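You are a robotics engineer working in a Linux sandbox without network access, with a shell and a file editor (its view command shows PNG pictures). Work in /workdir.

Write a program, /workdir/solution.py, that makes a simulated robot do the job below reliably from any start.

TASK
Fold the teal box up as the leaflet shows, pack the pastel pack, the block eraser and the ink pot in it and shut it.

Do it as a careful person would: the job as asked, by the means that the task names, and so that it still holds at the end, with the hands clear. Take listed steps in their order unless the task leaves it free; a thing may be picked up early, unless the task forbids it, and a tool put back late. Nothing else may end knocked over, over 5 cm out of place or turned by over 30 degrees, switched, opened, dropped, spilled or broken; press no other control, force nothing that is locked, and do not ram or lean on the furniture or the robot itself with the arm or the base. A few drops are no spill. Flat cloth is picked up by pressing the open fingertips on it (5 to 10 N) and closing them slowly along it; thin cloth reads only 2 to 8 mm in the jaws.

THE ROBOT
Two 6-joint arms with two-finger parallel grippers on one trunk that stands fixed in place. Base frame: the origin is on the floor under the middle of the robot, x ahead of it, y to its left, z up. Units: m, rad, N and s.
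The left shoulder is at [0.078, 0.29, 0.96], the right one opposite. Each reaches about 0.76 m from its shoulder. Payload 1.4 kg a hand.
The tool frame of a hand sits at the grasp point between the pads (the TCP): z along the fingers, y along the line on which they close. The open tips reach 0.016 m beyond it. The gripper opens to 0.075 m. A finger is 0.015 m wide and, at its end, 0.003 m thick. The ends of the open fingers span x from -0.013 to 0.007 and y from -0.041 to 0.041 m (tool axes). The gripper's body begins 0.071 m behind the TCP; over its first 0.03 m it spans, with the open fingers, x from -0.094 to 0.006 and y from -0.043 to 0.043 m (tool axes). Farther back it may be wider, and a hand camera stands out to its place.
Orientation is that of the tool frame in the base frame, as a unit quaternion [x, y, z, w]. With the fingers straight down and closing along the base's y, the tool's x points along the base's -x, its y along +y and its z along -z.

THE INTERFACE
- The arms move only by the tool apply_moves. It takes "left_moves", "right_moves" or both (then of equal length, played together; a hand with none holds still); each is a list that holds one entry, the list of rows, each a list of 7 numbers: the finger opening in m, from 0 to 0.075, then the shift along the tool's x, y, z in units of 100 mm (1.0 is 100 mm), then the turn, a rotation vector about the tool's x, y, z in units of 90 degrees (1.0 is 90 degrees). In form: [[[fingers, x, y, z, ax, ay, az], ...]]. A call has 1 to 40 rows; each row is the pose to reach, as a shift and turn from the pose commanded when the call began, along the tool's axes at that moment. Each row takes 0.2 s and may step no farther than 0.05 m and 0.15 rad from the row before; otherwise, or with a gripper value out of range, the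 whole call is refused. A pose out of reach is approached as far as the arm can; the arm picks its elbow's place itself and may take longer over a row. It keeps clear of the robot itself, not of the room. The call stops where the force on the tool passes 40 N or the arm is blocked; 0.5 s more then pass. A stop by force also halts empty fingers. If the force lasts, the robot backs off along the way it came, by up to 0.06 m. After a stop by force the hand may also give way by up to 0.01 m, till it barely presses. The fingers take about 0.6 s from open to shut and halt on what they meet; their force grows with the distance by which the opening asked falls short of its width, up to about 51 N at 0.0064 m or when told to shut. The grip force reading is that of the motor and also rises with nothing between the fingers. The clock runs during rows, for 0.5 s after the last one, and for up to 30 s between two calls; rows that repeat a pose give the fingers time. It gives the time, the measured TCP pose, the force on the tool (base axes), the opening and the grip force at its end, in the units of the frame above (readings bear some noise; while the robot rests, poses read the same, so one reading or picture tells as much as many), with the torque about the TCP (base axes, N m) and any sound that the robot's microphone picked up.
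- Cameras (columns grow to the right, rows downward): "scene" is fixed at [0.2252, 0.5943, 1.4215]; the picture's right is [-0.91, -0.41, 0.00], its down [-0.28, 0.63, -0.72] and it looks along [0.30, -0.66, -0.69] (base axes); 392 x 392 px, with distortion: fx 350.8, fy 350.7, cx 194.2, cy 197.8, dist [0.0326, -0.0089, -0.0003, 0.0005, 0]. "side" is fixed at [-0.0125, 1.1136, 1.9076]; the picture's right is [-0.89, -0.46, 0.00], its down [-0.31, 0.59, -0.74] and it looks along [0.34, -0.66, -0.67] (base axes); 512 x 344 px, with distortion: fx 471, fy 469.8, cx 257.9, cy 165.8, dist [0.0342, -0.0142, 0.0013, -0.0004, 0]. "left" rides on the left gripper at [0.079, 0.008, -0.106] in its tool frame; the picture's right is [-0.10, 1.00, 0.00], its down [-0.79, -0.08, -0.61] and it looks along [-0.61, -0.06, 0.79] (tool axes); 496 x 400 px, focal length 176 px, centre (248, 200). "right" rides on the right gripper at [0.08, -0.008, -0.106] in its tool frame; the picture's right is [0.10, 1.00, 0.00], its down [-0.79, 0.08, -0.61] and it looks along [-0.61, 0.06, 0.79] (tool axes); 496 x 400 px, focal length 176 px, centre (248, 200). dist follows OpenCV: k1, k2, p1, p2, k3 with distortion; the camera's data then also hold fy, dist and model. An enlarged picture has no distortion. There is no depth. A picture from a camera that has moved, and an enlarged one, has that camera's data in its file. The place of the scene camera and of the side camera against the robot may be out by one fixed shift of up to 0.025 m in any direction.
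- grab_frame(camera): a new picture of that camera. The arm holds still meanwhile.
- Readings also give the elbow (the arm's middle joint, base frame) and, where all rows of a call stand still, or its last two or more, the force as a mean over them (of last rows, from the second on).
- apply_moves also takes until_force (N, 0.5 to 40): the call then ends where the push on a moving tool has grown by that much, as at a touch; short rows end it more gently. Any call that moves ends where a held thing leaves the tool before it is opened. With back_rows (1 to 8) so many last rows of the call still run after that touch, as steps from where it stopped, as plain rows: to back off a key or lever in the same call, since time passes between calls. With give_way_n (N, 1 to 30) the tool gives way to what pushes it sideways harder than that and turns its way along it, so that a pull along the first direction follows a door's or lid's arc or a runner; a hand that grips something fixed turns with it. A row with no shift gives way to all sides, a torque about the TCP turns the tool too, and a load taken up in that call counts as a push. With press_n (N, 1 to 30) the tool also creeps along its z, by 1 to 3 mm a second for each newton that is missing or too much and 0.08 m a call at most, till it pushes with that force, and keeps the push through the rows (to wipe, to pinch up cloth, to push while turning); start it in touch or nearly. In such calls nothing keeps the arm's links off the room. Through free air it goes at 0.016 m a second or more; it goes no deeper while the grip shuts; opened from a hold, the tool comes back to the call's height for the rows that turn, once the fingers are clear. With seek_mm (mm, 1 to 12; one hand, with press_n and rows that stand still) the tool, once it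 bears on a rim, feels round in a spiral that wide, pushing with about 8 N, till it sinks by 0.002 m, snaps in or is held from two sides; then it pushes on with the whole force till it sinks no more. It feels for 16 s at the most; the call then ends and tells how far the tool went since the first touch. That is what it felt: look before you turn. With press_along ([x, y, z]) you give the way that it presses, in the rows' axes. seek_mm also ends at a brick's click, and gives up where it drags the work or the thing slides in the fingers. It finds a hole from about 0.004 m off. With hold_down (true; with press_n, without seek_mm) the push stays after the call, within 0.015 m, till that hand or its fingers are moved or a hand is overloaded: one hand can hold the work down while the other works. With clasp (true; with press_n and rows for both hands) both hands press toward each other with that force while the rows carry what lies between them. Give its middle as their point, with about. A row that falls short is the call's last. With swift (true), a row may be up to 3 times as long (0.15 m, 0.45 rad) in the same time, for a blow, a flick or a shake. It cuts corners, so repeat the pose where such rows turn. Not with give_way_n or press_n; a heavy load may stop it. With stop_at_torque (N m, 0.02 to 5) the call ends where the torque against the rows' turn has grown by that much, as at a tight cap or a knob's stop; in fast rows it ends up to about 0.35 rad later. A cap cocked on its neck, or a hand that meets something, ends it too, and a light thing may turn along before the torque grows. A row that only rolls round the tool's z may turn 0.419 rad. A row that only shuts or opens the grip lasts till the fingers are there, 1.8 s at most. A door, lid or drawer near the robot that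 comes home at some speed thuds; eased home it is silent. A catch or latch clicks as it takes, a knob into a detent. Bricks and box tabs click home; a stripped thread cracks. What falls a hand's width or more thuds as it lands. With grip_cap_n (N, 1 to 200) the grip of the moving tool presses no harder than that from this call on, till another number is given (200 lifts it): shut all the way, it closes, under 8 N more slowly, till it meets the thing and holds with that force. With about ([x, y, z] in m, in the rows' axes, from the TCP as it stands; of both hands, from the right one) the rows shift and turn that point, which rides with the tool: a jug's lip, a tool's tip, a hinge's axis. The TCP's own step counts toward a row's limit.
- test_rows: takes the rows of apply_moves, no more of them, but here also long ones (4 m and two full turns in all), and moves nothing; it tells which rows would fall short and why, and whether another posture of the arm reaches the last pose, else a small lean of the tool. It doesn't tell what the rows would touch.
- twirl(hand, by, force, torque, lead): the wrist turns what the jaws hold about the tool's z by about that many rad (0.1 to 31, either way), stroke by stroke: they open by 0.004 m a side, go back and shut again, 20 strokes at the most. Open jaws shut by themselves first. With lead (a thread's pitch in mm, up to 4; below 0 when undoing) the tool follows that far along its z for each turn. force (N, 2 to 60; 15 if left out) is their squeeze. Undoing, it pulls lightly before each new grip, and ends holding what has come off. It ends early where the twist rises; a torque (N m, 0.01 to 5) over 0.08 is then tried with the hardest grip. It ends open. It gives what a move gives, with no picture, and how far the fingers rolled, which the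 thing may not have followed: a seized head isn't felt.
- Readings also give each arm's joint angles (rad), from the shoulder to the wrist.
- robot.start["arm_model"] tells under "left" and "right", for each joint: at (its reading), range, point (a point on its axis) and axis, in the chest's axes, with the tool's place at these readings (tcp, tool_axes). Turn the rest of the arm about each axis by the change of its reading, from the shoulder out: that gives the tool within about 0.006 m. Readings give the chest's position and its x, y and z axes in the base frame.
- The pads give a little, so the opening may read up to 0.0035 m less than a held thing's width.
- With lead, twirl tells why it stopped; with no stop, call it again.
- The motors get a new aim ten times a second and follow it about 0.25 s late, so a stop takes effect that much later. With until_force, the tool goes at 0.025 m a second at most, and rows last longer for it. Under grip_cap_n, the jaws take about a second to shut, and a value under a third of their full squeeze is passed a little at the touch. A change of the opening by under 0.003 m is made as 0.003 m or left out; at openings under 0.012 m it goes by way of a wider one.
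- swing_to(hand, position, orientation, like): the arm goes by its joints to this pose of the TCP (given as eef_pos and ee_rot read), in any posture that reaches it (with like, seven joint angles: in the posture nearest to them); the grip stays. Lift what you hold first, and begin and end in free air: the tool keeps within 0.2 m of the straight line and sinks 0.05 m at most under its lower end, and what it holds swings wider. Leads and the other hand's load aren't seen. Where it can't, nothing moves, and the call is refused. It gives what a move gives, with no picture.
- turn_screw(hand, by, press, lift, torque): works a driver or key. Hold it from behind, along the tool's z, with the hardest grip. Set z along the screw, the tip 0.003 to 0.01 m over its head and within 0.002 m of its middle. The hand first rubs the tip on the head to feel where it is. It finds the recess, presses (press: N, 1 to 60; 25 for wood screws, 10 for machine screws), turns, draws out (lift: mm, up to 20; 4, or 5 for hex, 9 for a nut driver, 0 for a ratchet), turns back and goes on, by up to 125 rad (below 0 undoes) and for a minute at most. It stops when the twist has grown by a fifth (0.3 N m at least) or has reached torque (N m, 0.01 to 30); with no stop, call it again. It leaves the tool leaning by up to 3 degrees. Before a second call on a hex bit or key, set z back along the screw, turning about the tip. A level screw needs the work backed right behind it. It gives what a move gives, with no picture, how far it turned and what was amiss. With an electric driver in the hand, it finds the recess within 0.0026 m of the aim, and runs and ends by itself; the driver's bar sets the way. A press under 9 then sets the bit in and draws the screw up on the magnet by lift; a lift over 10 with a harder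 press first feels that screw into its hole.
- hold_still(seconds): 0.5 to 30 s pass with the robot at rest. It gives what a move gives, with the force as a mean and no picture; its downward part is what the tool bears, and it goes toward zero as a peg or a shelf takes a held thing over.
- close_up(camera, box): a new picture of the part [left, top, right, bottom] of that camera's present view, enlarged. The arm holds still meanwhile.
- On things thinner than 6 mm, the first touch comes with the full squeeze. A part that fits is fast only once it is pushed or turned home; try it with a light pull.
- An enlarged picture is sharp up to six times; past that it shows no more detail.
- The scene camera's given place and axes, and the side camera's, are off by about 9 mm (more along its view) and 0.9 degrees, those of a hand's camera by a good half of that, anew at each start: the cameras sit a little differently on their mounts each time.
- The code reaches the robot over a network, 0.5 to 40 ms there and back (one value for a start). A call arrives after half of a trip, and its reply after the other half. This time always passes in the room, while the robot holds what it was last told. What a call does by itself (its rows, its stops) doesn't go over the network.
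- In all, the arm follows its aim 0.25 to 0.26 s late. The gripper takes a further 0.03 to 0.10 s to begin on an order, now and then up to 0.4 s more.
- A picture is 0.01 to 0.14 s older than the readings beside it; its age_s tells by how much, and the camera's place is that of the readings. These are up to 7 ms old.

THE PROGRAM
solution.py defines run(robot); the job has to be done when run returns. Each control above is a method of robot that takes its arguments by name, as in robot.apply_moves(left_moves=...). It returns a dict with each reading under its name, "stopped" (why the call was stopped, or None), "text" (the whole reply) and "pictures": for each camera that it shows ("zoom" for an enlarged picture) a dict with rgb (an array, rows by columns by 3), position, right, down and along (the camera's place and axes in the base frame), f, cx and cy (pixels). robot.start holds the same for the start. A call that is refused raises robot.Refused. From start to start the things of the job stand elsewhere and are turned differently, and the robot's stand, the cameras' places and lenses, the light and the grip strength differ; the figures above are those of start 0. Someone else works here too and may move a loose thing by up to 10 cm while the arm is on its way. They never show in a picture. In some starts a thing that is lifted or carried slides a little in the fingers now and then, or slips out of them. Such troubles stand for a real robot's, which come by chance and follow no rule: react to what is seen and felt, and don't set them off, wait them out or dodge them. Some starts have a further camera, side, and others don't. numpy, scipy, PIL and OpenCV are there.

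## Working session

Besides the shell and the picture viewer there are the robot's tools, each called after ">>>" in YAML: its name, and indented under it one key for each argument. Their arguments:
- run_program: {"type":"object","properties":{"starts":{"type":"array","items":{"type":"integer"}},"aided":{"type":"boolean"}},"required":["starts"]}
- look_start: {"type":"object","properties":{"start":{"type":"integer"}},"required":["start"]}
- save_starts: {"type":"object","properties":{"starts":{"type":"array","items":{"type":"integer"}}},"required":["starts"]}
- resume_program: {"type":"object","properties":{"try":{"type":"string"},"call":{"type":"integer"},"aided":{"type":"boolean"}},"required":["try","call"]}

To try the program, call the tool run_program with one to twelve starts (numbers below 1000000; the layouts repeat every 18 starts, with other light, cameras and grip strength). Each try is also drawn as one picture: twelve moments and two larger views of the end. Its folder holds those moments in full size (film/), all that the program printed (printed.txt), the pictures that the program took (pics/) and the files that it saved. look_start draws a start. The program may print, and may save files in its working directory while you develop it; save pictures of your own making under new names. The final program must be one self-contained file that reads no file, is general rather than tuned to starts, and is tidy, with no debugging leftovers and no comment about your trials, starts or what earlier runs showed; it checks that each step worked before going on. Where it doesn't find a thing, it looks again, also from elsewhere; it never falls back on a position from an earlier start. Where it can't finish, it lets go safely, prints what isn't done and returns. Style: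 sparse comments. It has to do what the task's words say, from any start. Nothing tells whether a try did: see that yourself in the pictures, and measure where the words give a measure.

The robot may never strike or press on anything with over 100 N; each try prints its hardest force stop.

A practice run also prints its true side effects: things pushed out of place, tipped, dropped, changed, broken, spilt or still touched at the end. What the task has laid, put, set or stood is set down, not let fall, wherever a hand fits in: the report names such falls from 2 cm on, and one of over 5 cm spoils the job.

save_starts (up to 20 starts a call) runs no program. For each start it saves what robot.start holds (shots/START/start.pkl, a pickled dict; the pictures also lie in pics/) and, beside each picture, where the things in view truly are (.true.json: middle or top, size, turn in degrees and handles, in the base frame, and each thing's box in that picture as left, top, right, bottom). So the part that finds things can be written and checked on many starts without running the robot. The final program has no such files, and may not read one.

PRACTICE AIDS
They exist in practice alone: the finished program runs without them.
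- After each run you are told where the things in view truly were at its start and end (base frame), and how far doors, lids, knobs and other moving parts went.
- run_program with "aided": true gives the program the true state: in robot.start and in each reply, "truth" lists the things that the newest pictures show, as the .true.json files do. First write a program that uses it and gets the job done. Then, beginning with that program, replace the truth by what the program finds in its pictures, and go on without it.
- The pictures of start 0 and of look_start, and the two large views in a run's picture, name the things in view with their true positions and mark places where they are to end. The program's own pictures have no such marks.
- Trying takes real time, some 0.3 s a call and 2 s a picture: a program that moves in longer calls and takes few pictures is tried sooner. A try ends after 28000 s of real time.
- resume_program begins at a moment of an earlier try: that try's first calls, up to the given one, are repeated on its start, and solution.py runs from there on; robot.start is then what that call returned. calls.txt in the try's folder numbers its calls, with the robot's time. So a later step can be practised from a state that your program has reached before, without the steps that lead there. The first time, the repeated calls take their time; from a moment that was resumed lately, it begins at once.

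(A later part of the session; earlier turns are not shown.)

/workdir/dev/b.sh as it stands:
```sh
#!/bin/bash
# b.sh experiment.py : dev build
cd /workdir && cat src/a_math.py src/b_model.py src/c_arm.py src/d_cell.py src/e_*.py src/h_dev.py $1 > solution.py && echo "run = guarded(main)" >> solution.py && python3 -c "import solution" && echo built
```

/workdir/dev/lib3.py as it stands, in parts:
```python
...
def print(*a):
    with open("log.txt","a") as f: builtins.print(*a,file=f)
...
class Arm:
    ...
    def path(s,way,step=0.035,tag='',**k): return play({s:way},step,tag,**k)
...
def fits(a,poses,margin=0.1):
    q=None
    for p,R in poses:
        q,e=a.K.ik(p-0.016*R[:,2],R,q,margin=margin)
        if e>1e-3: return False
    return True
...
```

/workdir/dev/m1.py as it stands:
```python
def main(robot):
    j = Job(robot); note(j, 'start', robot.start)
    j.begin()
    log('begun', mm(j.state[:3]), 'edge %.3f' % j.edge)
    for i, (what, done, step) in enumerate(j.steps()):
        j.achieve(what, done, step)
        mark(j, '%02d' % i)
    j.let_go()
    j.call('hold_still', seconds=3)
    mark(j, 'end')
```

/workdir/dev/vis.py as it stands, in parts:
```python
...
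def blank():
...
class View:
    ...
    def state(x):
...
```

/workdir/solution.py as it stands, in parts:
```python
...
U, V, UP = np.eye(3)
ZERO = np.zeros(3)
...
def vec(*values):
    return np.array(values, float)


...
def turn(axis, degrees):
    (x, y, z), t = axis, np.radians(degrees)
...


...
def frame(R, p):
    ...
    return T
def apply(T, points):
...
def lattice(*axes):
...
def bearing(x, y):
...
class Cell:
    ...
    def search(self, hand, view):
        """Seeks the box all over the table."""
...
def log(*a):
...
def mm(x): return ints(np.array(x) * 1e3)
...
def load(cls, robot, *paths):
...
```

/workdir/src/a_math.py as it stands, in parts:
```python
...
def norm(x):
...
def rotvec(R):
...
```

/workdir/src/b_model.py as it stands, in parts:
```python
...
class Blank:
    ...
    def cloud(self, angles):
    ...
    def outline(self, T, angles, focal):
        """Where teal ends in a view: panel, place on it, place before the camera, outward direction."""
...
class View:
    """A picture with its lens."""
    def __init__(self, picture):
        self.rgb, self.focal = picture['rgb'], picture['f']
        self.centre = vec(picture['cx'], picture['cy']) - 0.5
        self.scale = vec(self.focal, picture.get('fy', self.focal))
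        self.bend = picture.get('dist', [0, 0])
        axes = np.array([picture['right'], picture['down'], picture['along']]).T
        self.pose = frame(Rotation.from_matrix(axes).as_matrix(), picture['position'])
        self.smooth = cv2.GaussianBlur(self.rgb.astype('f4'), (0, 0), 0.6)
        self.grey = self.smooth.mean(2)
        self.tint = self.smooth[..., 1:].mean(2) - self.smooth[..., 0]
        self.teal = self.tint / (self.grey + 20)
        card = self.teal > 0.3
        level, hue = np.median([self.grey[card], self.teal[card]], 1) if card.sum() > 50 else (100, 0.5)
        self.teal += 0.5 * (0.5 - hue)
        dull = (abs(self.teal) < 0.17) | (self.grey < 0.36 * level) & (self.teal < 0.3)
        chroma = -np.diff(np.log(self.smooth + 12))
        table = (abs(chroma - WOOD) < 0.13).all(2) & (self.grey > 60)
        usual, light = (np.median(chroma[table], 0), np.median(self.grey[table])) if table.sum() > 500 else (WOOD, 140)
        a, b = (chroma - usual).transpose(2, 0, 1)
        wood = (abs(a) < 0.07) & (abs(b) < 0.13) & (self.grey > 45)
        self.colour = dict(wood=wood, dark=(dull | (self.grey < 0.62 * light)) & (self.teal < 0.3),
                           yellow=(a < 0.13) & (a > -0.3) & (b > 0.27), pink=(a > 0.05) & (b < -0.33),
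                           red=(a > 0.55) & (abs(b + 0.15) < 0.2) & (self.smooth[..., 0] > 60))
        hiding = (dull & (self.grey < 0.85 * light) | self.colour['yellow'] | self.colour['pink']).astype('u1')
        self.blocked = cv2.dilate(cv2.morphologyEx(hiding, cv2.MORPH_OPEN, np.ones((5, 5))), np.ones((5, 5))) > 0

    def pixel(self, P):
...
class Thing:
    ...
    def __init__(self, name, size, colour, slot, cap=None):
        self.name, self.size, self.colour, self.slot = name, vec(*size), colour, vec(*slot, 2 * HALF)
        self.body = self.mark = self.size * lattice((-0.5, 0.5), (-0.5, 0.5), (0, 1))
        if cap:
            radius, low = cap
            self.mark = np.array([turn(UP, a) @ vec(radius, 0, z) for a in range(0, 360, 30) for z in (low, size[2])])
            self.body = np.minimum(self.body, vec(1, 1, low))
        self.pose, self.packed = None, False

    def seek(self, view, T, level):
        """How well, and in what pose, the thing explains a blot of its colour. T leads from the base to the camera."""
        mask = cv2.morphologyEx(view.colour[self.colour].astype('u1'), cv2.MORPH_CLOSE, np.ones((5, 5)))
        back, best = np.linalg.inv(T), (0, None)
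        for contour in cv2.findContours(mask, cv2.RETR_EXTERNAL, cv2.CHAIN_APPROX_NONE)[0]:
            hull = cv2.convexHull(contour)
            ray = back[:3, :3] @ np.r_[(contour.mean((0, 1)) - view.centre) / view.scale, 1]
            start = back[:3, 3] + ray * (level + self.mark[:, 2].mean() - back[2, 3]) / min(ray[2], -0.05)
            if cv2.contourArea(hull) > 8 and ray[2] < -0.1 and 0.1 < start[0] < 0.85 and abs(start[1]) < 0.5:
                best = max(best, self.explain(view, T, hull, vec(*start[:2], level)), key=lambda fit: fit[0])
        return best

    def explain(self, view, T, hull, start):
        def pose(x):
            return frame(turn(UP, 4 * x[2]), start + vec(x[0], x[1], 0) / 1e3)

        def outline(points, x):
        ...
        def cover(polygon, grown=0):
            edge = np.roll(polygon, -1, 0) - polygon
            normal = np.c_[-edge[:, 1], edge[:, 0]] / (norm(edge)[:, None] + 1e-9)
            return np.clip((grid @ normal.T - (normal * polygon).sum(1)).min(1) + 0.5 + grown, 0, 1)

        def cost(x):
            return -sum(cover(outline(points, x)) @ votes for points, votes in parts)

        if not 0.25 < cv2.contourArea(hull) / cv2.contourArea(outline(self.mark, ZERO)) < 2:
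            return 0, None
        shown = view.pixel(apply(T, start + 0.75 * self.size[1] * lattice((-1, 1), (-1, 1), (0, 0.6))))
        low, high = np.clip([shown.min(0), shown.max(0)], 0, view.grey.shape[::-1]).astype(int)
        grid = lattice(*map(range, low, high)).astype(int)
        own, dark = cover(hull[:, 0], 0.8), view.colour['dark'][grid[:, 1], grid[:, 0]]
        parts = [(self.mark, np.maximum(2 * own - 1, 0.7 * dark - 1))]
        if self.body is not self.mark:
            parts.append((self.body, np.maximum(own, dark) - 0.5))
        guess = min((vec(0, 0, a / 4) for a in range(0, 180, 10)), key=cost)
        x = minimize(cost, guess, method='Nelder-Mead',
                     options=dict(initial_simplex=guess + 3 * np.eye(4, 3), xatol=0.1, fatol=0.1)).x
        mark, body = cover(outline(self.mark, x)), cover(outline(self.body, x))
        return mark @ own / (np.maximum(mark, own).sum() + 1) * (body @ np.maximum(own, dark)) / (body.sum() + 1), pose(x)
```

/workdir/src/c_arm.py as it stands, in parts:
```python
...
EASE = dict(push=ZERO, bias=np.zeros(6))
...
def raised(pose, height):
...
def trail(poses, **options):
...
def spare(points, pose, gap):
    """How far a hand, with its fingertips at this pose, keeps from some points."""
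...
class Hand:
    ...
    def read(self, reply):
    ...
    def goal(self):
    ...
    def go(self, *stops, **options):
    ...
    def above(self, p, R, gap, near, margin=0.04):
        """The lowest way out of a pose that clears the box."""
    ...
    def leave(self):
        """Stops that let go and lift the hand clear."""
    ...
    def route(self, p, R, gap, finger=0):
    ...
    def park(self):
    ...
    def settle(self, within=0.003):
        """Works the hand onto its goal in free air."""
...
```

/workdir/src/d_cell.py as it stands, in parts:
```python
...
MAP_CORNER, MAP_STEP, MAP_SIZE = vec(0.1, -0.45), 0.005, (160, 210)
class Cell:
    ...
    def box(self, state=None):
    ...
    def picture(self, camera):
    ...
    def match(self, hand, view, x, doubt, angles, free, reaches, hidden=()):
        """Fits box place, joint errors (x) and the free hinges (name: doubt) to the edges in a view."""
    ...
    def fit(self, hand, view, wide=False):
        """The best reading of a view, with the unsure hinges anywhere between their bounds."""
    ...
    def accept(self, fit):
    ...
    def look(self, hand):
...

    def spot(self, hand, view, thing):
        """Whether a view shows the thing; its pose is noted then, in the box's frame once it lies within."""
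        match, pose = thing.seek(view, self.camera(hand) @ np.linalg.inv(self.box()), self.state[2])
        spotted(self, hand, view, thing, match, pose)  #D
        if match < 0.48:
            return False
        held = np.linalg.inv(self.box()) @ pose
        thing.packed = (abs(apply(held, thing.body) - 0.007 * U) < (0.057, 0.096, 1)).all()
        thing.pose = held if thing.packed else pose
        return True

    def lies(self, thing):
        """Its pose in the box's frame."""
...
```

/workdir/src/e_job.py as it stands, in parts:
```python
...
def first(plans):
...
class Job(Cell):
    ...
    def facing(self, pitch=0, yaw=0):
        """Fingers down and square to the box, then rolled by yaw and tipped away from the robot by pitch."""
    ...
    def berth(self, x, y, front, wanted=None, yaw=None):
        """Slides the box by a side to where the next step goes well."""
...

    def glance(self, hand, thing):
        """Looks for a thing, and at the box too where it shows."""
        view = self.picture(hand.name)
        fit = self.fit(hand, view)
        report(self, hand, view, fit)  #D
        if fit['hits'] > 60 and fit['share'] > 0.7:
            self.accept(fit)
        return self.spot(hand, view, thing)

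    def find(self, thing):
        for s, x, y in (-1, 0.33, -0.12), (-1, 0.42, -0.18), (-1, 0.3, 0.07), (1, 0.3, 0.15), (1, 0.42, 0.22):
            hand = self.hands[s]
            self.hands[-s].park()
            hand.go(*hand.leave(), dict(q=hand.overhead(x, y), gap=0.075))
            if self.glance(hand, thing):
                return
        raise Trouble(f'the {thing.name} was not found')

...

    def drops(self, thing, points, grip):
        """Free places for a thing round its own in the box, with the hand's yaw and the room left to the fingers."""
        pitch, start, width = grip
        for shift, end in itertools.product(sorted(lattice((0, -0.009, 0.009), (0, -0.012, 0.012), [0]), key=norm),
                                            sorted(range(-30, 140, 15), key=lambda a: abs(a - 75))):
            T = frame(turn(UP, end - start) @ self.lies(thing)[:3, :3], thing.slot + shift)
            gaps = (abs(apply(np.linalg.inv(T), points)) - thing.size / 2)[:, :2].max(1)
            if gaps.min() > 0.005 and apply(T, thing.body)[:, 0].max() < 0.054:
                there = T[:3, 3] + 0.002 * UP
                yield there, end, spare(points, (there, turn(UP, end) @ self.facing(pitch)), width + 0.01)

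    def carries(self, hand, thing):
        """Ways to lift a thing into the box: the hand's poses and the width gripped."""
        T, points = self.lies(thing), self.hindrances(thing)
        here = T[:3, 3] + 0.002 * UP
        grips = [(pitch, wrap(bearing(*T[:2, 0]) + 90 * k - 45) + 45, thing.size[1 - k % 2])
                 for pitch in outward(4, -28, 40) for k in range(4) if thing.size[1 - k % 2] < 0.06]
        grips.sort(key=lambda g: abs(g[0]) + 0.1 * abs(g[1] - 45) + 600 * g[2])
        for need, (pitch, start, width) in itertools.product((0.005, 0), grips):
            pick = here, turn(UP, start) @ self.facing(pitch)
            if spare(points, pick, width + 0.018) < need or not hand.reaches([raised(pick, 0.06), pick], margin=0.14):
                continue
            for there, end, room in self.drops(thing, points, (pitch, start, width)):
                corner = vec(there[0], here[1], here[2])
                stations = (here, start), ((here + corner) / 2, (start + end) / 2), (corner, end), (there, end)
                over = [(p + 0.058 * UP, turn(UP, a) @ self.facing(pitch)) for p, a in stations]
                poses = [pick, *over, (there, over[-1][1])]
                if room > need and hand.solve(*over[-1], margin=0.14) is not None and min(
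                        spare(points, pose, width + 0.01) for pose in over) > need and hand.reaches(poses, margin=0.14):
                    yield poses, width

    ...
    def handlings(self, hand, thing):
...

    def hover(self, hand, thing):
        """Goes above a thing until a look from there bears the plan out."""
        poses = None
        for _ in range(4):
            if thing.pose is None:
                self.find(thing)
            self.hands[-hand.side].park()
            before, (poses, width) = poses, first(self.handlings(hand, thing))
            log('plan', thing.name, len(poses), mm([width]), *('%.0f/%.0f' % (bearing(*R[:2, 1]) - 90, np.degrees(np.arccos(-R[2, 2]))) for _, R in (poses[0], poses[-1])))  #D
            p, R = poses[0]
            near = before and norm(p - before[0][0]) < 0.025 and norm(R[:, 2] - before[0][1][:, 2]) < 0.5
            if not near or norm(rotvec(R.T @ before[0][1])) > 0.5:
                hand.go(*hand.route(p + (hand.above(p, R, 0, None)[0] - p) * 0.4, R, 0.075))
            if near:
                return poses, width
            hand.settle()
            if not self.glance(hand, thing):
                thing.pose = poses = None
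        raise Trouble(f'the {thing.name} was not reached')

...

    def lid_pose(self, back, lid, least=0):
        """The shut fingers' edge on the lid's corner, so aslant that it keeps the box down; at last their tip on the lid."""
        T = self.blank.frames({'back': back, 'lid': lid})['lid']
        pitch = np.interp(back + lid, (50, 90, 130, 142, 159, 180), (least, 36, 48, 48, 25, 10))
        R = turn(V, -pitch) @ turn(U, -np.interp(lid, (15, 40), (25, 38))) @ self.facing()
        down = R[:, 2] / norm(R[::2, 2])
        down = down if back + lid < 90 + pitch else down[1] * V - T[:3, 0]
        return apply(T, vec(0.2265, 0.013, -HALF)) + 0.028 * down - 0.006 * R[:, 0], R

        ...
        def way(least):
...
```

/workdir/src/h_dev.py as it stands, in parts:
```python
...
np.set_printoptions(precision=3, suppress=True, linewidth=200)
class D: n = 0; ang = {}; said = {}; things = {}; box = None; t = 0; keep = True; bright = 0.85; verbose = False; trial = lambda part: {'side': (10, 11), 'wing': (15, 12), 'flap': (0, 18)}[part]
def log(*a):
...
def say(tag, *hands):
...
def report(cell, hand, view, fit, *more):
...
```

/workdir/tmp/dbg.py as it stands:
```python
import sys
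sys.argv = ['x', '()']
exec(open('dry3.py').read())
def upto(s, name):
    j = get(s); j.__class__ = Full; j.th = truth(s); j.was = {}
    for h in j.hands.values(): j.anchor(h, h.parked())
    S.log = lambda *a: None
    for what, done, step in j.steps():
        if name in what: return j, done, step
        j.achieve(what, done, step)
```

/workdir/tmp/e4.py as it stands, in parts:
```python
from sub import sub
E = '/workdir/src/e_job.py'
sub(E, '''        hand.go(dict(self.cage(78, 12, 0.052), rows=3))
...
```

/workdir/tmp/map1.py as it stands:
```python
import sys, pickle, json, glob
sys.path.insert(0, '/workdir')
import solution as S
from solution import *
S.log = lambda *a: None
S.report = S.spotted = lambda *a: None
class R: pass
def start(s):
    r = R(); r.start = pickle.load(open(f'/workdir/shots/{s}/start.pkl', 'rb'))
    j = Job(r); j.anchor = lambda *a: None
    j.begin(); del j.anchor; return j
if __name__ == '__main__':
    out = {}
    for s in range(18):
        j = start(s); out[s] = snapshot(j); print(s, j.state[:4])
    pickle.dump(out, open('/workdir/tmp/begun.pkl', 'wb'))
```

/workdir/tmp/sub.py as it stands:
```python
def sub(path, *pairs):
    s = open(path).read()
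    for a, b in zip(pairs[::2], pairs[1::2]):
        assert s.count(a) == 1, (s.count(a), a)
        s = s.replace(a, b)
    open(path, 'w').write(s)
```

```bash
cd /workdir && grep -h ' spot ' runs/059_start*/log.txt | awk '{print ($1==0?"start":"later"), $4, $5, $6, $7, $8, $9, $10}' | awk '$3<0.72' | sort -k1,2 -k3n | paste - - | cut -c1-150; cat tmp/map2.py | head -30
```

```text
later pot 0.00     	later pot 0.21 13,-63,76 err 32,-111,-28  
later pot 0.23 13,-64,45 err 33,-112,31  	later pot 0.27 11,-64,99 err 30,-112,-5  
later pot 0.36 3,-64,-6 err 22,-113,-20  	later pot 0.37 -7,258,6 err 24,266,12 TILT 90
later pot 0.49 134,250,25 err 165,259,31 TILT 90	later pot 0.55 -22,55,74 err 8,2,-14  
later pot 0.56 234,-162,59 err -1,-3,32  	later pot 0.61 -8,52,8 err 5,1,-9  
later pot 0.62 -12,55,7 err 7,7,-7  	later pot 0.64 -14,56,5 err 6,7,-9  
later pot 0.66 -12,56,5 err 7,8,-9  	later pot 0.66 -15,54,11 err 4,6,-3  
later pot 0.68 -17,47,9 err 0,6,8  	later pot 0.68 -18,41,77 err 4,1,-13  
later pot 0.70 -24,42,54 err 3,0,-7  	start eraser 0.64 150,-210,79 err -2,4,7  
start eraser 0.66 245,-155,174 err -1,1,4  	start eraser 0.69 -18,-249,35 err 4,1,7  
start eraser 0.71 2,-235,5 err 1,0,-1  	start pack 0.00     
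start pot 0.00     	start pot 0.00     
start pot 0.24 14,232,46 err -55,435,36  	start pot 0.24 49,205,12 err -45,492,-14  
start pot 0.25 -50,219,52 err -284,371,37  	start pot 0.38 54,281,79 err -206,418,-23  
start pot 0.42 71,241,-21 err 14,509,-23  	start pot 0.59 53,-266,-15 err -4,2,-17  
start pot 0.61 179,-187,25 err -3,1,4  	start pot 0.62 69,-201,7 err 0,2,-3  
start pot 0.65 38,295,-171 err -2,-1,1  	start pot 0.66 261,-136,16 err 1,1,4  
start pot 0.71 164,-192,55 err -4,-1,36  	start pot 0.71 252,-174,71 err -6,-2,7  
from map1 import *
B = pickle.load(open('begun.pkl', 'rb'))
def get(s):
    r = R(); r.start = pickle.load(open(f'/workdir/shots/{s}/start.pkl', 'rb'))
    return restore(Job, r, pickle.loads(pickle.dumps(B[s])))
def truth(s):
    th = {}
    for f in glob.glob(f'/workdir/shots/{s}/pics/*.true.json'):
        for t in json.load(open(f))['things']: th.setdefault(t['name'], t)
    return th
if __name__ == '__main__':
    xs, ys = np.arange(0.85, 0.1, -0.003), np.arange(0.6, -0.35, -0.003)
    G = np.stack([*np.meshgrid(xs, ys, indexing='ij'), np.full((len(xs), len(ys)), 0.74)], -1)
    tiles = []
    for s in range(18):
        j = get(s); im = np.zeros((*G.shape[:2], 3), 'u1'); 
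        for side, h in j.hands.items():
            v = View(j.robot.start['pictures'][h.name])
            P = apply(j.camera(h) @ np.linalg.inv(j.box()), G); at = v.pixel(P).astype('f4')
            w = cv2.remap(v.rgb, at[..., 0], at[..., 1], cv2.INTER_LINEAR)
            ok = (w.max(2) > 75) & (P[..., 2] > 0.02) & ((im.max(2) == 0) | (G[..., 1] < j.state[1]))
            im[ok] = w[ok]
        im = im[..., ::-1].copy()
        for x in np.arange(0.2, 0.81, 0.1):
            for y in np.arange(-0.3, 0.55, 0.1): cv2.circle(im, (int((0.6 - y) / 0.003), int((0.85 - x) / 0.003)), 3 if abs(y) < 0.01 else 1, (255, 0, 0), -1)
        cv2.putText(im, str(s), (3, 18), 0, 0.7, (255, 255, 255), 2); tiles.append(im)
    cv2.imwrite('m.png', np.vstack([np.hstack(tiles[i:i + 6]) for i in (0, 6, 12)]))
```

```bash
cd /workdir && python3 - <<'EOF'
import sys; sys.path.insert(0,'tmp')
from sub import sub
sub('src/b_model.py',
"dark=(dull | (self.grey < 0.62 * light)) & (self.teal < 0.3),", "dark=(dull | (self.grey < 0.62 * light)) & (self.teal < 0.3) & (a < 0.3),",
"""        self.body = self.mark = self.size * lattice((-0.5, 0.5), (-0.5, 0.5), (0, 1))
        if cap:
            radius, low = cap
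            self.mark = np.array([turn(UP, a) @ vec(radius, 0, z) for a in range(0, 360, 30) for z in (low, size[2])])
            self.body = np.minimum(self.body, vec(1, 1, low))
""", """        self.corners = self.size * lattice((-0.5, 0.5), (-0.5, 0.5), (0, 1))
        self.stances = [[self.corners]]
        if cap:
            radius, low = cap
            mark = np.array([turn(UP, a) @ vec(radius, 0, z) for a in range(0, 360, 30) for z in (low, size[2])])
            upright, middle = [mark, np.minimum(self.corners, vec(1, 1, low))], self.corners.mean(0)
            self.stances = [upright, [(part - middle) @ turn(V, 90) + middle for part in upright]]
""",
"""            start = back[:3, 3] + ray * (level + self.mark[:, 2].mean() - back[2, 3]) / min(ray[2], -0.05)
            if cv2.contourArea(hull) > 8 and ray[2] < -0.1 and 0.1 < start[0] < 0.85 and abs(start[1]) < 0.5:
                best = max(best, self.explain(view, T, hull, vec(*start[:2], level)), key=lambda fit: fit[0])
        return best

    def explain(self, view, T, hull, start):
        def pose(x):
            return frame(turn(UP, 4 * x[2]), start + vec(x[0], x[1], 0) / 1e3)
""", """            for shapes in self.stances:
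                start = back[:3, 3] + ray * (level + shapes[0][:, 2].mean() - back[2, 3]) / min(ray[2], -0.05)
                if cv2.contourArea(hull) > 8 and ray[2] < -0.1 and 0.1 < start[0] < 0.85 and abs(start[1]) < 0.5:
                    best = max(best, self.explain(view, T, hull, vec(*start[:2], level), shapes), key=lambda fit: fit[0])
        return best

    def explain(self, view, T, hull, start, shapes):
        \"\"\"Fits the coloured part to a blot, and the body under it, if any, to what is dark round the blot.\"\"\"
        def pose(x):
            R = turn(UP, 4 * x[2])
            return frame(R, start + vec(x[0], x[1], 0) / 1e3 - R @ shapes[0].mean(0) * [1, 1, 0])
""",
"cv2.contourArea(outline(self.mark, ZERO))", "cv2.contourArea(outline(shapes[0], ZERO))",
"start + 0.75 * self.size[1] * lattice((-1, 1), (-1, 1), (0, 0.6))", "start + (0.02 + self.size[1] / 2) * lattice((-1, 1), (-1, 1), (0, 0.7))",
"""        parts = [(self.mark, np.maximum(2 * own - 1, 0.7 * dark - 1))]
        if self.body is not self.mark:
            parts.append((self.body, np.maximum(own, dark) - 0.5))
        guess = min((vec(0, 0, a / 4) for a in range(0, 180, 10)), key=cost)
""", """        parts = list(zip(shapes, (np.maximum(2 * own - 1, 0.7 * dark - 1), np.maximum(own, dark) - 0.5)))
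        guess = min((vec(0, 0, a / 4) for a in range(0, 360, 14)), key=cost)
""",
"cover(outline(self.mark, x)), cover(outline(self.body, x))", "cover(outline(shapes[0], x)), cover(outline(shapes[-1], x))")
sub('src/d_cell.py', "apply(held, thing.body)", "apply(held, thing.corners)")
sub('src/e_job.py', "apply(T, thing.body)", "apply(T, thing.corners)")
EOF
dev/b.sh dev/m1.py
cat runs/059_start2/pics/437_right.json | head -c 600; echo
cat > tmp/sp.py <<'EOF'
import sys, glob, json, re, time
sys.path.insert(0, '/workdir')
from solution import *
from PIL import Image
def view(f):
    d = json.load(open(f[:-3] + 'json')); d['rgb'] = np.array(Image.open(f).convert('RGB')); return View(d)
j = Job(type('R', (), dict(start=pickle.load(open('/workdir/shots/0/start.pkl', 'rb')))))
out = []
for run in sorted(glob.glob('/workdir/runs/%s_start*' % sys.argv[1])):
    for l in open(run + '/log.txt'):
        m = re.match(r'(\d+) spot ([lr]) (\w+) ([\d.]+)(.*)', l)
        if not m or m[3] not in sys.argv[2]: continue
        fs = glob.glob(run + '/pics/%03d_%s*.png' % (int(m[1]), m[2]))
        if not fs: continue
        v = view(fs[0]); t = next(t for t in j.things if m[3] in t.name); r = []
        all_ = t.stances
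        for st in all_:
            t.stances = [st]; a, p = t.seek(v, np.linalg.inv(v.pose), 0.74); r.append('%.2f %s' % (a, '' if p is None else mm(p[:2, 3]) + '/%.0f' % bearing(*p[:2, 0])))
        t.stances = all_
        out.append('%s %s%s old %s -> %s' % (run.split('start')[1], m[1], m[2], m[4], ' | '.join(r)))
for a, b in zip(out[::2], out[1::2] + ['']): print('%-70s%s' % (a, b))
EOF
cd tmp && time python3 sp.py 059 pot
```

```text
built

1 0l old 0.00 -> 0.00  | 0.00                                         1 0r old 0.71 -> 0.67 740,-125/-121 | 0.62 744,-125/-168
10 0l old 0.24 -> 0.17 490,367/-159 | 0.16 404,407/-117               10 0r old 0.00 -> 0.00  | 0.00 
11 0l old 0.73 -> 0.66 528,-86/122 | 0.66 529,-86/125                 11 0r old 0.61 -> 0.58 513,-94/27 | 0.53 512,-95/-154
12 0l old 0.75 -> 0.73 370,-247/96 | 0.69 370,-247/120                12 0r old 0.65 -> 0.60 387,-226/96 | 0.45 386,-227/-176
13 0l old 0.78 -> 0.71 364,-75/-1 | 0.70 364,-74/106                  13 0r old 0.74 -> 0.69 375,-130/96 | 0.57 373,-131/-176
2 0l old 0.42 -> 0.36 356,339/104 | 0.42 360,339/-87                  2 0r old 0.59 -> 0.56 572,-100/15 | 0.55 572,-101/-165
2 439r old 0.49 -> 0.46 585,-105/77 | 0.37 584,-104/-150              3 0l old 0.25 -> 0.16 469,340/-60 | 0.14 477,340/-74
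3 0r old 0.83 -> 0.74 477,-144/-118 | 0.76 477,-145/-165              3 406r old 0.70 -> 0.26 421,116/-92 | 0.37 431,125/-51
4 0l old 0.24 -> 0.19 439,346/-76 | 0.28 445,346/-88                  4 0r old 0.62 -> 0.54 595,-59/-67 | 0.53 596,-59/-157
5 0l old 0.38 -> 0.28 380,394/-85 | 0.36 385,395/-81                  5 0r old 0.66 -> 0.51 665,30/-69 | 0.42 666,30/-131
6 0l old 0.79 -> 0.73 574,-263/97 | 0.75 580,-264/104                 6 0r old 0.79 -> 0.65 564,-200/128 | 0.63 564,-200/-180
8 0l old 0.76 -> 0.70 493,-43/64 | 0.68 493,-43/132                   8 0r old 0.77 -> 0.69 483,-81/-26 | 0.66 481,-81/-164
8 415r old 0.85 -> 0.78 482,-86/70 | 0.72 485,-85/166                 9 0l old 0.75 -> 0.63 497,-295/-175 | 0.58 498,-296/155
9 0r old 0.71 -> 0.64 480,-236/132 | 0.67 480,-237/-158               cat: runs/059_start2/pics/437_right.json: No such file or directory

real	0m4.703s
user	0m5.159s
sys	0m0.072s
```

```bash
cd /workdir && ls runs/059_start2/pics | grep png | tail -30 | tr '\n' ' '; grep -n grab runs/059_start2/calls.txt | tail -28 | awk '{print $1}' | tr '\n' ' '; ls runs/059_start2/pics | wc -l; ls runs/059_start2/pics | grep png | head -20 | tr '\n' ' '
```

```text
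415_left.png 421_right.png 427_right.png 436_right.png 439_right.png 446_right.png 455_right.png 459_right.png 469_right.png 476_right.png 482_right.png 488_right.png 490_right.png 495_left.png 499_right.png 502_left.png 507_left.png 511_left.png 515_right.png 518_left.png 523_left.png 528_left.png 531_left.png 537_left.png 541_left.png 544_left.png 548_left.png 553_left.png 557_left.png 561_left.png 378:378 387:387 390:390 396:396 405:405 409:409 419:419 425:425 431:431 437:437 439:439 444:444 447:447 450:450 455:455 459:459 462:462 465:465 470:470 475:475 478:478 483:483 487:487 490:490 494:494 499:499 503:503 506:506 178
000_left.png 000_right.png 000_scene.png 000_side.png 009_right.png 014_left.png 028_right.png 043_right.png 049_left.png 056_left.png 060_left.png 066_right.png 080_left.png 094_left.png 099_left.png 104_right.png 114_right.png 119_right.png 126_right.png 131_right.png 
```

```bash
cd /workdir && python3 - <<'EOF'
import sys; sys.path.insert(0,'tmp')
from sub import sub
sub('src/b_model.py', " & (self.teal < 0.3) & (a < 0.3),", " & (self.teal < 0.3),", "red=(a > 0.55)", "red=(a > D.red)",
"""            for shapes in self.stances:
""", """            for shapes, odds in zip(self.stances, (1, 0.8)):
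""", """                    best = max(best, self.explain(view, T, hull, vec(*start[:2], level), shapes), key=lambda fit: fit[0])
""", """                    match, pose = self.explain(view, T, hull, vec(*start[:2], level), shapes)
                    best = (odds * match, pose) if odds * match > best[0] else best
""")
sub('src/h_dev.py', "bright = 0.85;", "red = 0.55;")
EOF
dev/b.sh dev/m1.py
cat > tmp/sp.py <<'EOF'
import sys, glob, json, re, time
sys.path.insert(0, '/workdir')
from solution import *
from PIL import Image
def view(f):
    d = json.load(open(f[:-3] + 'json')); d['rgb'] = np.array(Image.open(f).convert('RGB')); return View(d)
def pics(run):
    grabs = [int(l.split()[0]) for l in open(run + '/calls.txt') if 'grab' in l]
    return dict(zip(grabs, sorted(f for f in glob.glob(run + '/pics/*.png') if '/000_' not in f)))
if __name__ == '__main__':
    j = Job(type('R', (), dict(start=pickle.load(open('/workdir/shots/0/start.pkl', 'rb')))))
    out = []
    for run in sorted(glob.glob('/workdir/runs/%s_start*' % sys.argv[1])):
        P = pics(run)
        for l in open(run + '/log.txt'):
            m = re.match(r'(\d+) spot ([lr]) (\w+) ([\d.]+)(.*)', l)
            if not m or m[3] not in sys.argv[2]: continue
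            f = P[int(m[1])] if m[1] != '0' else run + '/pics/000_%s.png' % dict(l='left', r='right')[m[2]]
            t = next(t for t in j.things if m[3] in t.name); r = []
            for D.red in 0.55, 0.42, 0.3:
                v = view(f); a, p = t.seek(v, np.linalg.inv(v.pose), 0.74); r.append('%.2f/%2.0f' % (a, 0 if p is None else bearing(*p[:2, 0]) % 90))
            e = re.search(r'err (\S+)', m[5])
            out.append('%s %s%s %s %s-> %s' % (run.split('start')[1], m[1], m[2], m[4], 'FALSE ' if not e or max(abs(int(x)) for x in e[1].split(',')[:2]) > 15 else '', ' '.join(r)))
    out += ['', '']
    for a in zip(out[::3], out[1::3], out[2::3]): print('%-50s%-50s%s' % a)
EOF
cd tmp && time python3 sp.py 059 pot
```

```text
built
1 0l 0.00 FALSE -> 0.00/ 0 0.14/42 0.00/ 0        1 0r 0.71 -> 0.71/59 0.64/59 0.53/60              10 0l 0.24 FALSE -> 0.19/68 0.23/65 0.00/ 0
10 0r 0.00 FALSE -> 0.00/ 0 0.61/47 0.51/42       10 440r 0.73 -> 0.71/29 0.67/27 0.62/27           10 443r 0.90 -> 0.90/45 0.87/45 0.83/58
10 457r 0.61 -> 0.64/ 7 0.62/ 7 0.63/ 7           11 0l 0.73 -> 0.69/32 0.63/31 0.60/31             11 0r 0.61 -> 0.62/27 0.57/28 0.51/28
11 430r 0.75 -> 0.70/20 0.69/20 0.67/20           11 445r 0.80 -> 0.76/ 6 0.71/ 6 0.70/ 6           12 0l 0.75 -> 0.75/ 5 0.69/ 6 0.64/ 6
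12 0r 0.65 -> 0.65/ 6 0.62/ 7 0.57/ 6             13 0l 0.78 -> 0.75/89 0.75/ 1 0.75/ 1             13 0r 0.74 -> 0.74/ 6 0.68/ 6 0.62/ 2
13 426r 0.84 -> 0.83/ 3 0.82/ 3 0.81/ 2           13 438r 0.55 -> 0.59/40 0.57/45 0.56/62           2 0l 0.42 FALSE -> 0.45/15 0.00/ 0 0.13/88
2 0r 0.59 -> 0.60/15 0.54/15 0.52/18              2 409r 0.86 -> 0.85/36 0.83/37 0.82/37            2 419r 0.85 -> 0.81/89 0.82/89 0.84/87
2 425r 0.90 -> 0.90/38 0.88/38 0.88/39            2 437r 0.37 FALSE -> 0.33/ 5 0.19/51 0.00/ 0      2 439r 0.49 FALSE -> 0.43/25 0.39/11 0.42/11
3 0l 0.25 FALSE -> 0.20/19 0.20/61 0.00/ 0        3 0r 0.83 -> 0.80/68 0.78/67 0.75/67              3 391r 0.79 -> 0.75/79 0.73/79 0.72/79
3 406r 0.70 -> 0.69/57 0.69/58 0.68/58            4 0l 0.24 FALSE -> 0.32/14 0.00/ 0 0.00/ 0        4 0r 0.62 -> 0.57/23 0.57/23 0.00/ 0
4 459r 0.56 -> 0.56/57 0.64/59 0.67/51            4 475r 0.86 -> 0.86/67 0.84/67 0.82/67            5 0l 0.38 FALSE -> 0.42/17 0.17/68 0.00/ 0
5 0r 0.66 -> 0.55/20 0.69/22 0.67/22              5 482r 0.78 -> 0.77/23 0.79/23 0.79/22            5 493r 0.84 -> 0.83/28 0.82/28 0.81/28
5 496r 0.88 -> 0.83/29 0.85/29 0.84/29            5 512r 0.00 FALSE -> 0.17/31 0.43/29 0.60/28      5 514r 0.64 -> 0.65/ 7 0.69/ 8 0.73/ 9
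5 518r 0.21 FALSE -> 0.22/79 0.26/25 0.22/61      5 520r 0.66 -> 0.66/11 0.72/13 0.73/14            5 525r 0.23 FALSE -> 0.23/44 0.22/45 0.24/10
5 527r 0.62 -> 0.62/ 8 0.71/13 0.74/15            5 530r 0.36 FALSE -> 0.35/ 1 0.34/ 8 0.33/ 8      5 532r 0.66 -> 0.66/ 8 0.71/ 8 0.74/ 9
5 536r 0.27 FALSE -> 0.28/31 0.28/32 0.28/32      6 0l 0.79 -> 0.75/ 7 0.69/ 7 0.62/ 7              6 0r 0.79 -> 0.68/38 0.67/35 0.63/30
6 401r 0.91 -> 0.86/45 0.87/45 0.86/45            6 414r 0.68 -> 0.67/10 0.68/10 0.71/10            8 0l 0.76 -> 0.73/64 0.71/65 0.71/67
8 0r 0.77 -> 0.74/63 0.68/65 0.65/66              8 415r 0.85 -> 0.85/49 0.83/48 0.83/48            8 428r 0.74 -> 0.74/11 0.77/11 0.79/ 8
9 0l 0.75 -> 0.65/ 6 0.58/ 6 0.54/ 4              9 0r 0.71 -> 0.73/14 0.67/15 0.59/21              9 399r 0.87 -> 0.85/ 2 0.83/ 4 0.80/ 4
9 412r 0.68 -> 0.64/77 0.62/77 0.62/77                                                              
real	0m33.735s
user	0m43.852s
sys	0m0.216s
```

```bash
cd /workdir && sed -i 's/red=(a > D.red)/red=(a > 0.42)/' src/b_model.py && dev/b.sh dev/m1.py && cd tmp && python3 - <<'EOF'
from sp import *
P=pics('/workdir/runs/059_start2'); Q=pics('/workdir/runs/059_start5'); t=[]
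for f in P[437],P[439],Q[512]:
    v=view(f); im=v.rgb[...,::-1].copy(); m=im.copy(); m[v.colour['dark']]=(255,0,0); m[v.colour['red']]=(0,0,255); t.append(np.vstack([im,m]))
cv2.imwrite('v.png',np.hstack(t))
EOF
```

```text
built
```

View /workdir/tmp/v.png

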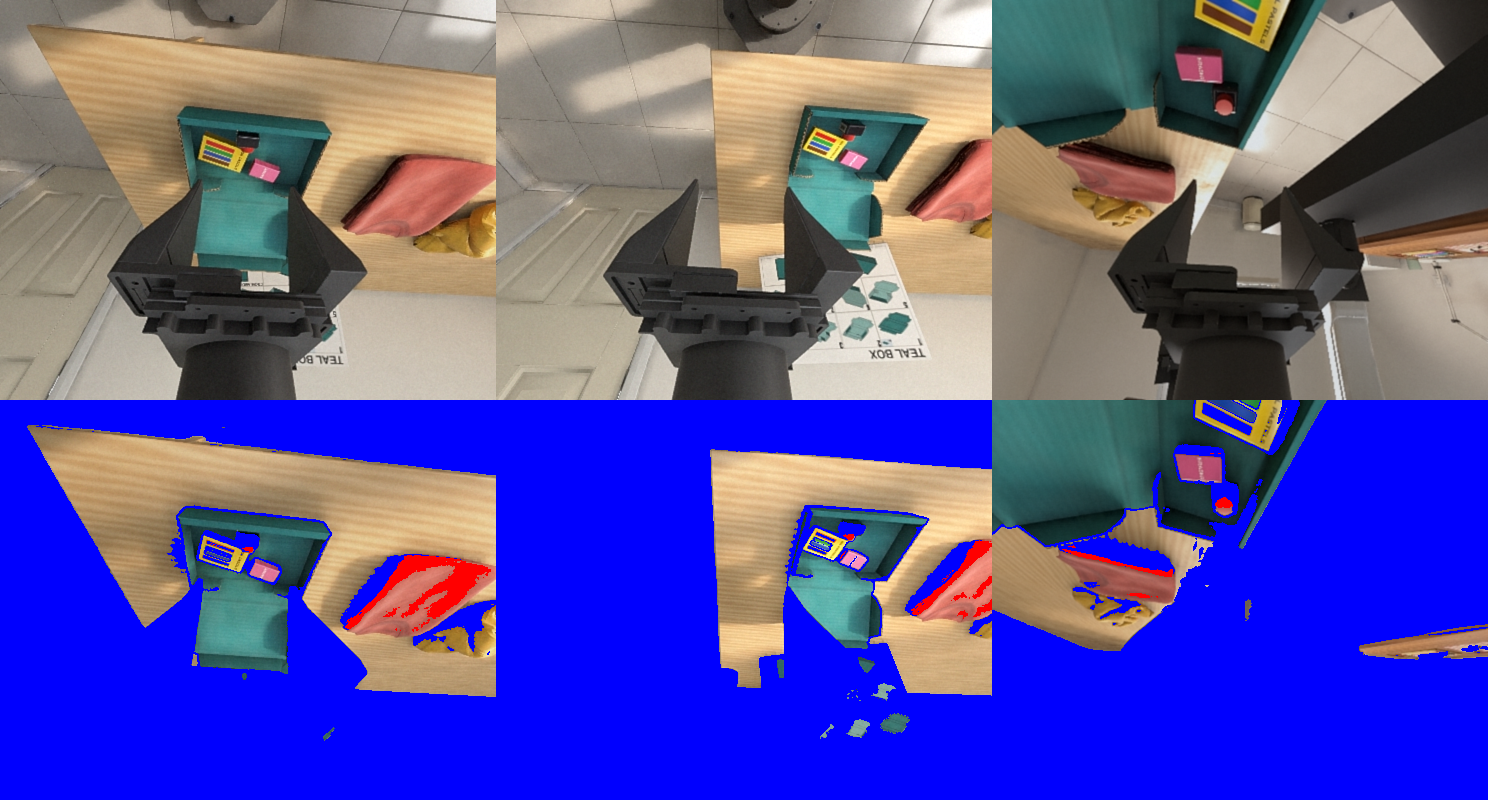

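```bash
cd /workdir && python3 - <<'EOF'
import sys; sys.path.insert(0,'tmp')
from sub import sub
sub('src/b_model.py',
"""        def cost(x):
            return -sum(cover(outline(points, x)) @ votes for points, votes in parts)

        if not 0.25 <""", """        def covers(x):
            masks = [cover(outline(points, x)) for points in shapes]
            far, near = (norm(apply(T @ pose(x), shapes[i].mean(0))) for i in (0, -1))
            return masks[0] * (1 - masks[-1] * (far > near)), masks[-1]

        def cost(x):
            return -sum(mask @ vote for mask, vote in zip(covers(x), votes[:len(shapes)]))

        if not 0.18 <""",
"""        parts = list(zip(shapes, (np.maximum(2 * own - 1, 0.7 * dark - 1), np.maximum(own, dark) - 0.5)))
""", """        votes = np.maximum(2 * own - 1, 0.7 * dark - 1), np.maximum(own, dark) - 0.5
""",
"cover(outline(shapes[0], x)), cover(outline(shapes[-1], x))", "covers(x)")
sub('tmp/sp.py', "for D.red in 0.55, 0.42, 0.3:", "for D.red in [0]:")
EOF
dev/b.sh dev/m1.py; cd tmp; python3 sp.py 059 pot | tr -s ' ' | grep -o -E '[0-9]+ [0-9]+[lr] [0-9.]+ (FALSE )?-> [0-9.]+' | awk '$NF<0.62' | paste - - - -; python3 sp.py 059 'pack eraser' | tr -s ' ' | grep -o -E '[0-9]+ [0-9]+[lr] [0-9.]+ (FALSE )?-> [0-9.]+' | awk '$NF<0.7' | paste - - - -
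```

```text
built
1 0l 0.00 FALSE -> 0.14	10 0l 0.24 FALSE -> 0.23	10 0r 0.00 FALSE -> 0.59	11 0r 0.61 -> 0.57
13 438r 0.55 -> 0.57	2 0l 0.42 FALSE -> 0.00	2 0r 0.59 -> 0.54	2 437r 0.37 FALSE -> 0.24
2 439r 0.49 FALSE -> 0.37	3 0l 0.25 FALSE -> 0.20	4 0l 0.24 FALSE -> 0.00	4 0r 0.62 -> 0.57
5 0l 0.38 FALSE -> 0.17	5 512r 0.00 FALSE -> 0.43	5 518r 0.21 FALSE -> 0.26	5 525r 0.23 FALSE -> 0.22
5 530r 0.36 FALSE -> 0.34	5 536r 0.27 FALSE -> 0.27	9 0l 0.75 -> 0.58	
1 0l 0.00 FALSE -> 0.00	10 0l 0.77 -> 0.61	13 0r 0.66 -> 0.53	2 0r 0.71 -> 0.68
4 0r 0.64 -> 0.57	5 0l 0.85 -> 0.65		
```

```bash
cd /workdir/tmp && python3 - <<'EOF'
from sp import *
P=pics('/workdir/runs/059_start2'); t=[]
j = Job(type('R', (), dict(start=pickle.load(open('/workdir/shots/0/start.pkl', 'rb')))))
th=j.things[2]
for f in P[437],P[439]:
    v=view(f); T=np.linalg.inv(v.pose)
    th.stances=[th.stances[-1]]
    a,p=th.seek(v,T,0.74); print(a,p[:3,3],bearing(*p[:2,0]))
    c=v.pixel(apply(T,p[:3,3])).astype(int); k=10
    for mode in 0,1:
        im=v.rgb[...,::-1].copy()
        if mode: im[v.colour['dark']]=(255,0,0); im[v.colour['red']]=(0,0,255)
        im=cv2.resize(im[c[1]-20:c[1]+20,c[0]-20:c[0]+20],None,fx=k,fy=k,interpolation=cv2.INTER_NEAREST)
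        for s in th.stances[0]:
            cv2.polylines(im,[cv2.convexHull(((v.pixel(apply(T@p,s))-c+20.5)*k).astype('i4'))],True,(0,255,255),1)
        t.append(im)
cv2.imwrite('v.png',np.hstack(t))
EOF
```

```text
0.231307146169749 [0.339 0.086 0.74 ] -155.6905776379201
0.45854708293109414 [0.332 0.095 0.74 ] 177.22846805549287
```

View /workdir/tmp/v.png

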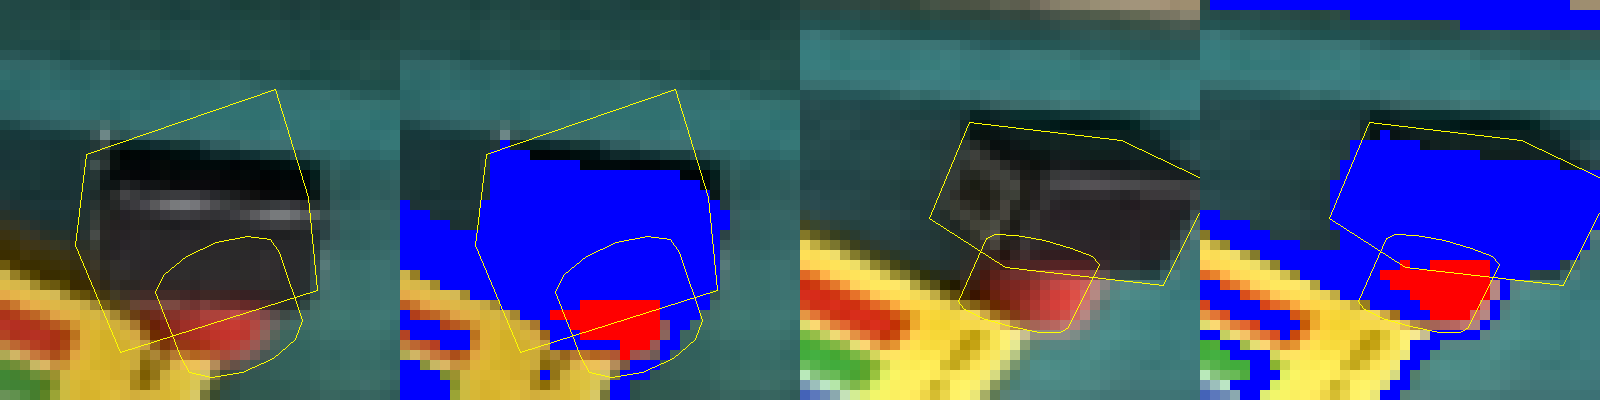

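```bash
cd /workdir && python3 - <<'EOF'
import sys; sys.path.insert(0,'tmp')
from sub import sub
sub('src/b_model.py',
"back, best = np.linalg.inv(T), (0, None)", "back, fits = np.linalg.inv(T), [(0, 0, None)]",
"""                    best = (odds * match, pose) if odds * match > best[0] else best
        return best
""", """                    fits.append((odds * match, match, pose))
        return max(fits, key=lambda fit: fit[0])[1:]
""")
sub('src/d_cell.py',
"def spot(self, hand, view, thing):", "def spot(self, hand, view, thing, least=0.45):", "if match < 0.48:", "if match < least:")
s = open('src/e_job.py').read()
a, b = s.index("    def glance(self"), s.index("    def find(self")
s = s[:a] + '''    def glance(self, hand, thing):
        """Looks for a thing, and at the box and the other things too where they show."""
        view = self.picture(hand.name)
        fit = self.fit(hand, view)
        report(self, hand, view, fit)  #D
        if fit['hits'] > 60 and fit['share'] > 0.7:
            self.accept(fit)
        thing.pose = None
        for other in self.things:
            self.spot(hand, view, other, 0.42 if other is thing else 0.72)
        return thing.pose is not None

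''' + s[b:]
a, b = s.index("    def drops(self"), s.index("    def carries(self")
s = s[:a] + '''    def drops(self, thing, points, grip):
        """Free places for a thing in the box, from its own outward, with the hand's yaw and the room left to the fingers."""
        pitch, start, width = grip
        places = lattice(np.linspace(-0.033, 0.033, 7), np.linspace(-0.066, 0.066, 12), [thing.slot[2]])
        places = np.r_[[thing.slot], places[np.argsort(norm(places - thing.slot))]]
        places = places[KDTree(points[:, :2]).query(places[:, :2])[0] > thing.size[0] / 2 + 0.005]
        for place, end in itertools.product(places[:20], sorted(range(-30, 140, 15), key=lambda a: abs(a - 75))):
            T = frame(turn(UP, end - start) @ self.lies(thing)[:3, :3], place)
            gaps = (abs(apply(np.linalg.inv(T), points)) - thing.size / 2)[:, :2].max(1)
            if gaps.min() > 0.005 and apply(T, thing.corners)[:, 0].max() < 0.054:
                there = place + 0.002 * UP
                yield there, end, spare(points, (there, turn(UP, end) @ self.facing(pitch)), width + 0.01)

''' + s[b:]
s = s.replace("over = [(p + 0.058 * UP,", "over = [(p + 0.055 * UP,")
a, b = s.index("    def hover(self"), s.index("    def lid_pose(self")
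s = s[:a] + '''    def transfer(self, hand, thing, poses, width):
        pick, *way, put = poses
        fetching = len(way) == 1
        gap = 0 if width == 0 else 0.07 if fetching else min(width + 0.022, 0.075)
        hand.go(*trail([raised(pick, thing.size[2] + 0.008 - pick[0][2])], gap=gap, pace=0.012))
        hand.settle(0.002)
        hand.go(*trail([pick], pace=0.008), dict(push=-(4 if width == 0 else 1.5 * (not fetching)) * UP, rows=2))
        thing.pose = None
        if width:
            hand.go(dict(gap=width, grip=0, rows=9), grip_cap_n=8)
        say('took', hand)  #D
        if width == 0 or -0.006 < hand.opening - width < 0.016:
            if fetching:
                hand.go(*trail([*way, put], pace=0.01))
            else:
                hand.go(dict(push=ZERO), *trail(way[:1], pace=0.015), *trail(way[1:], pace=0.025))
                say('over', hand)  #D
                if hand.opening > width - 0.006:
                    self.look(hand)
                    hand.go(*trail(way[-1:]))
                    hand.settle(0.002)
                    hand.go(*trail([put], pace=0.008), dict(push=-2 * UP, rows=2))
        say('put', hand)  #D
        p, gap = hand.goal[0], gap if fetching else max(width, hand.opening) + 0.012
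        hand.go(dict(gap=gap, grip=None, rows=4), grip_cap_n=200)
        hand.go(dict(EASE, p=p + (0.025 if fetching else 0.055) * UP, pace=0.012))
        hand.go(*hand.leave(), dict(gap=0.075))
        self.glance(hand, thing)

    def take(self, hand, thing):
        """Goes above a thing until a look from there bears the plan out, and then moves it."""
        self.hands[-hand.side].park()
        poses = None
        for _ in range(4):
            before, (poses, width) = poses, first(self.handlings(hand, thing))
            log('plan', thing.name, len(poses), mm([width]), *('%.0f/%.0f' % (bearing(*R[:2, 1]) - 90, np.degrees(np.arccos(-R[2, 2]))) for _, R in (poses[0], poses[-1])), mm(poses[-1][0][:2]))  #D
            p, R = poses[0]
            near = before and norm(p - before[0][0]) < 0.025 and norm(R[:, 2] - before[0][1][:, 2]) < 0.5
            if not near or norm(rotvec(R.T @ before[0][1])) > 0.5:
                hand.go(*hand.route(p + (hand.above(p, R, 0, None)[0] - p) * 0.4, R, 0.075))
            if near:
                return self.transfer(hand, thing, poses, width)
            hand.settle()
            if not self.glance(hand, thing) or thing.packed:
                return

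    def pack(self):
        """Takes the next thing into the box, or at least nearer."""
        loose = [thing for thing in self.things if not thing.packed]
        for thing in loose:
            if thing.pose is None:
                return self.find(thing)
        y = max([0.1] + [thing.pose[1, 3] + 0.15 for thing in loose if thing.pose[1, 3] < self.state[1]])
        self.berth(0.365, y + 0.03 * (self.setbacks % 3), -0.06, lattice([0, 0.1], [-0.125], [0]))
        for hand in self.hands.values():
            hand.finger = 0
        self.take(*first((self.hands[s], thing) for s in (-1, 1) for thing in loose if any(self.handlings(self.hands[s], thing))))

''' + s[b:]
open('src/e_job.py', 'w').write(s)
EOF
dev/b.sh dev/m1.py; cd tmp; cat > t12.py <<'EOF'
exec(open('dbg.py').read())
for s in 8, 12:
    j, done, step = upto(s, 'turn')
    print(s, j.state[:3], np.degrees(j.state[3]), j.edge, [(t.name, t.pose[:2, 3]) for t in j.things if t.pose is not None])
    im = np.clip(j.distance * 2500 + 60, 0, 255).astype('u1'); im[j.distance < 0] = 0
    im = cv2.cvtColor(cv2.resize(im, None, fx=3, fy=3, interpolation=0), 8)
    px = lambda p: tuple(((p[1::-1] - MAP_CORNER[::-1]) / MAP_STEP * 3).astype(int).tolist())
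    for p in apply(j.box(), j.blank.cloud(j.angles)): cv2.circle(im, px(p), 1, (120, 120, 0), -1)
    for t in j.things:
        if t.pose is not None:
            for p in apply(t.pose, t.corners): cv2.circle(im, px(p), 2, (0, 0, 255), -1)
    for x in np.arange(0.2, 0.81, 0.1):
        for y in np.arange(-0.3, 0.55, 0.1): cv2.circle(im, px(vec(x, y)), 3 if abs(y) < 0.01 else 1, (255, 0, 0), -1)
    cv2.imwrite('m%d.png' % s, im[::-1, ::-1])
cv2.imwrite('v.png', np.hstack([cv2.imread('m8.png'), cv2.imread('m12.png')]))
EOF
python3 t12.py
```

```text
built
8 [0.43  0.11  0.742] 173.99991231636528 0.195 [('pastel pack', array([ 0.269, -0.114])), ('block eraser', array([ 0.421, -0.115])), ('ink pot', array([ 0.494, -0.099]))]
12 [0.42 0.05 0.74] 174.000006799121 0.16000000000000003 [('pastel pack', array([ 0.265, -0.109])), ('block eraser', array([ 0.349, -0.165])), ('ink pot', array([ 0.373, -0.231]))]
```

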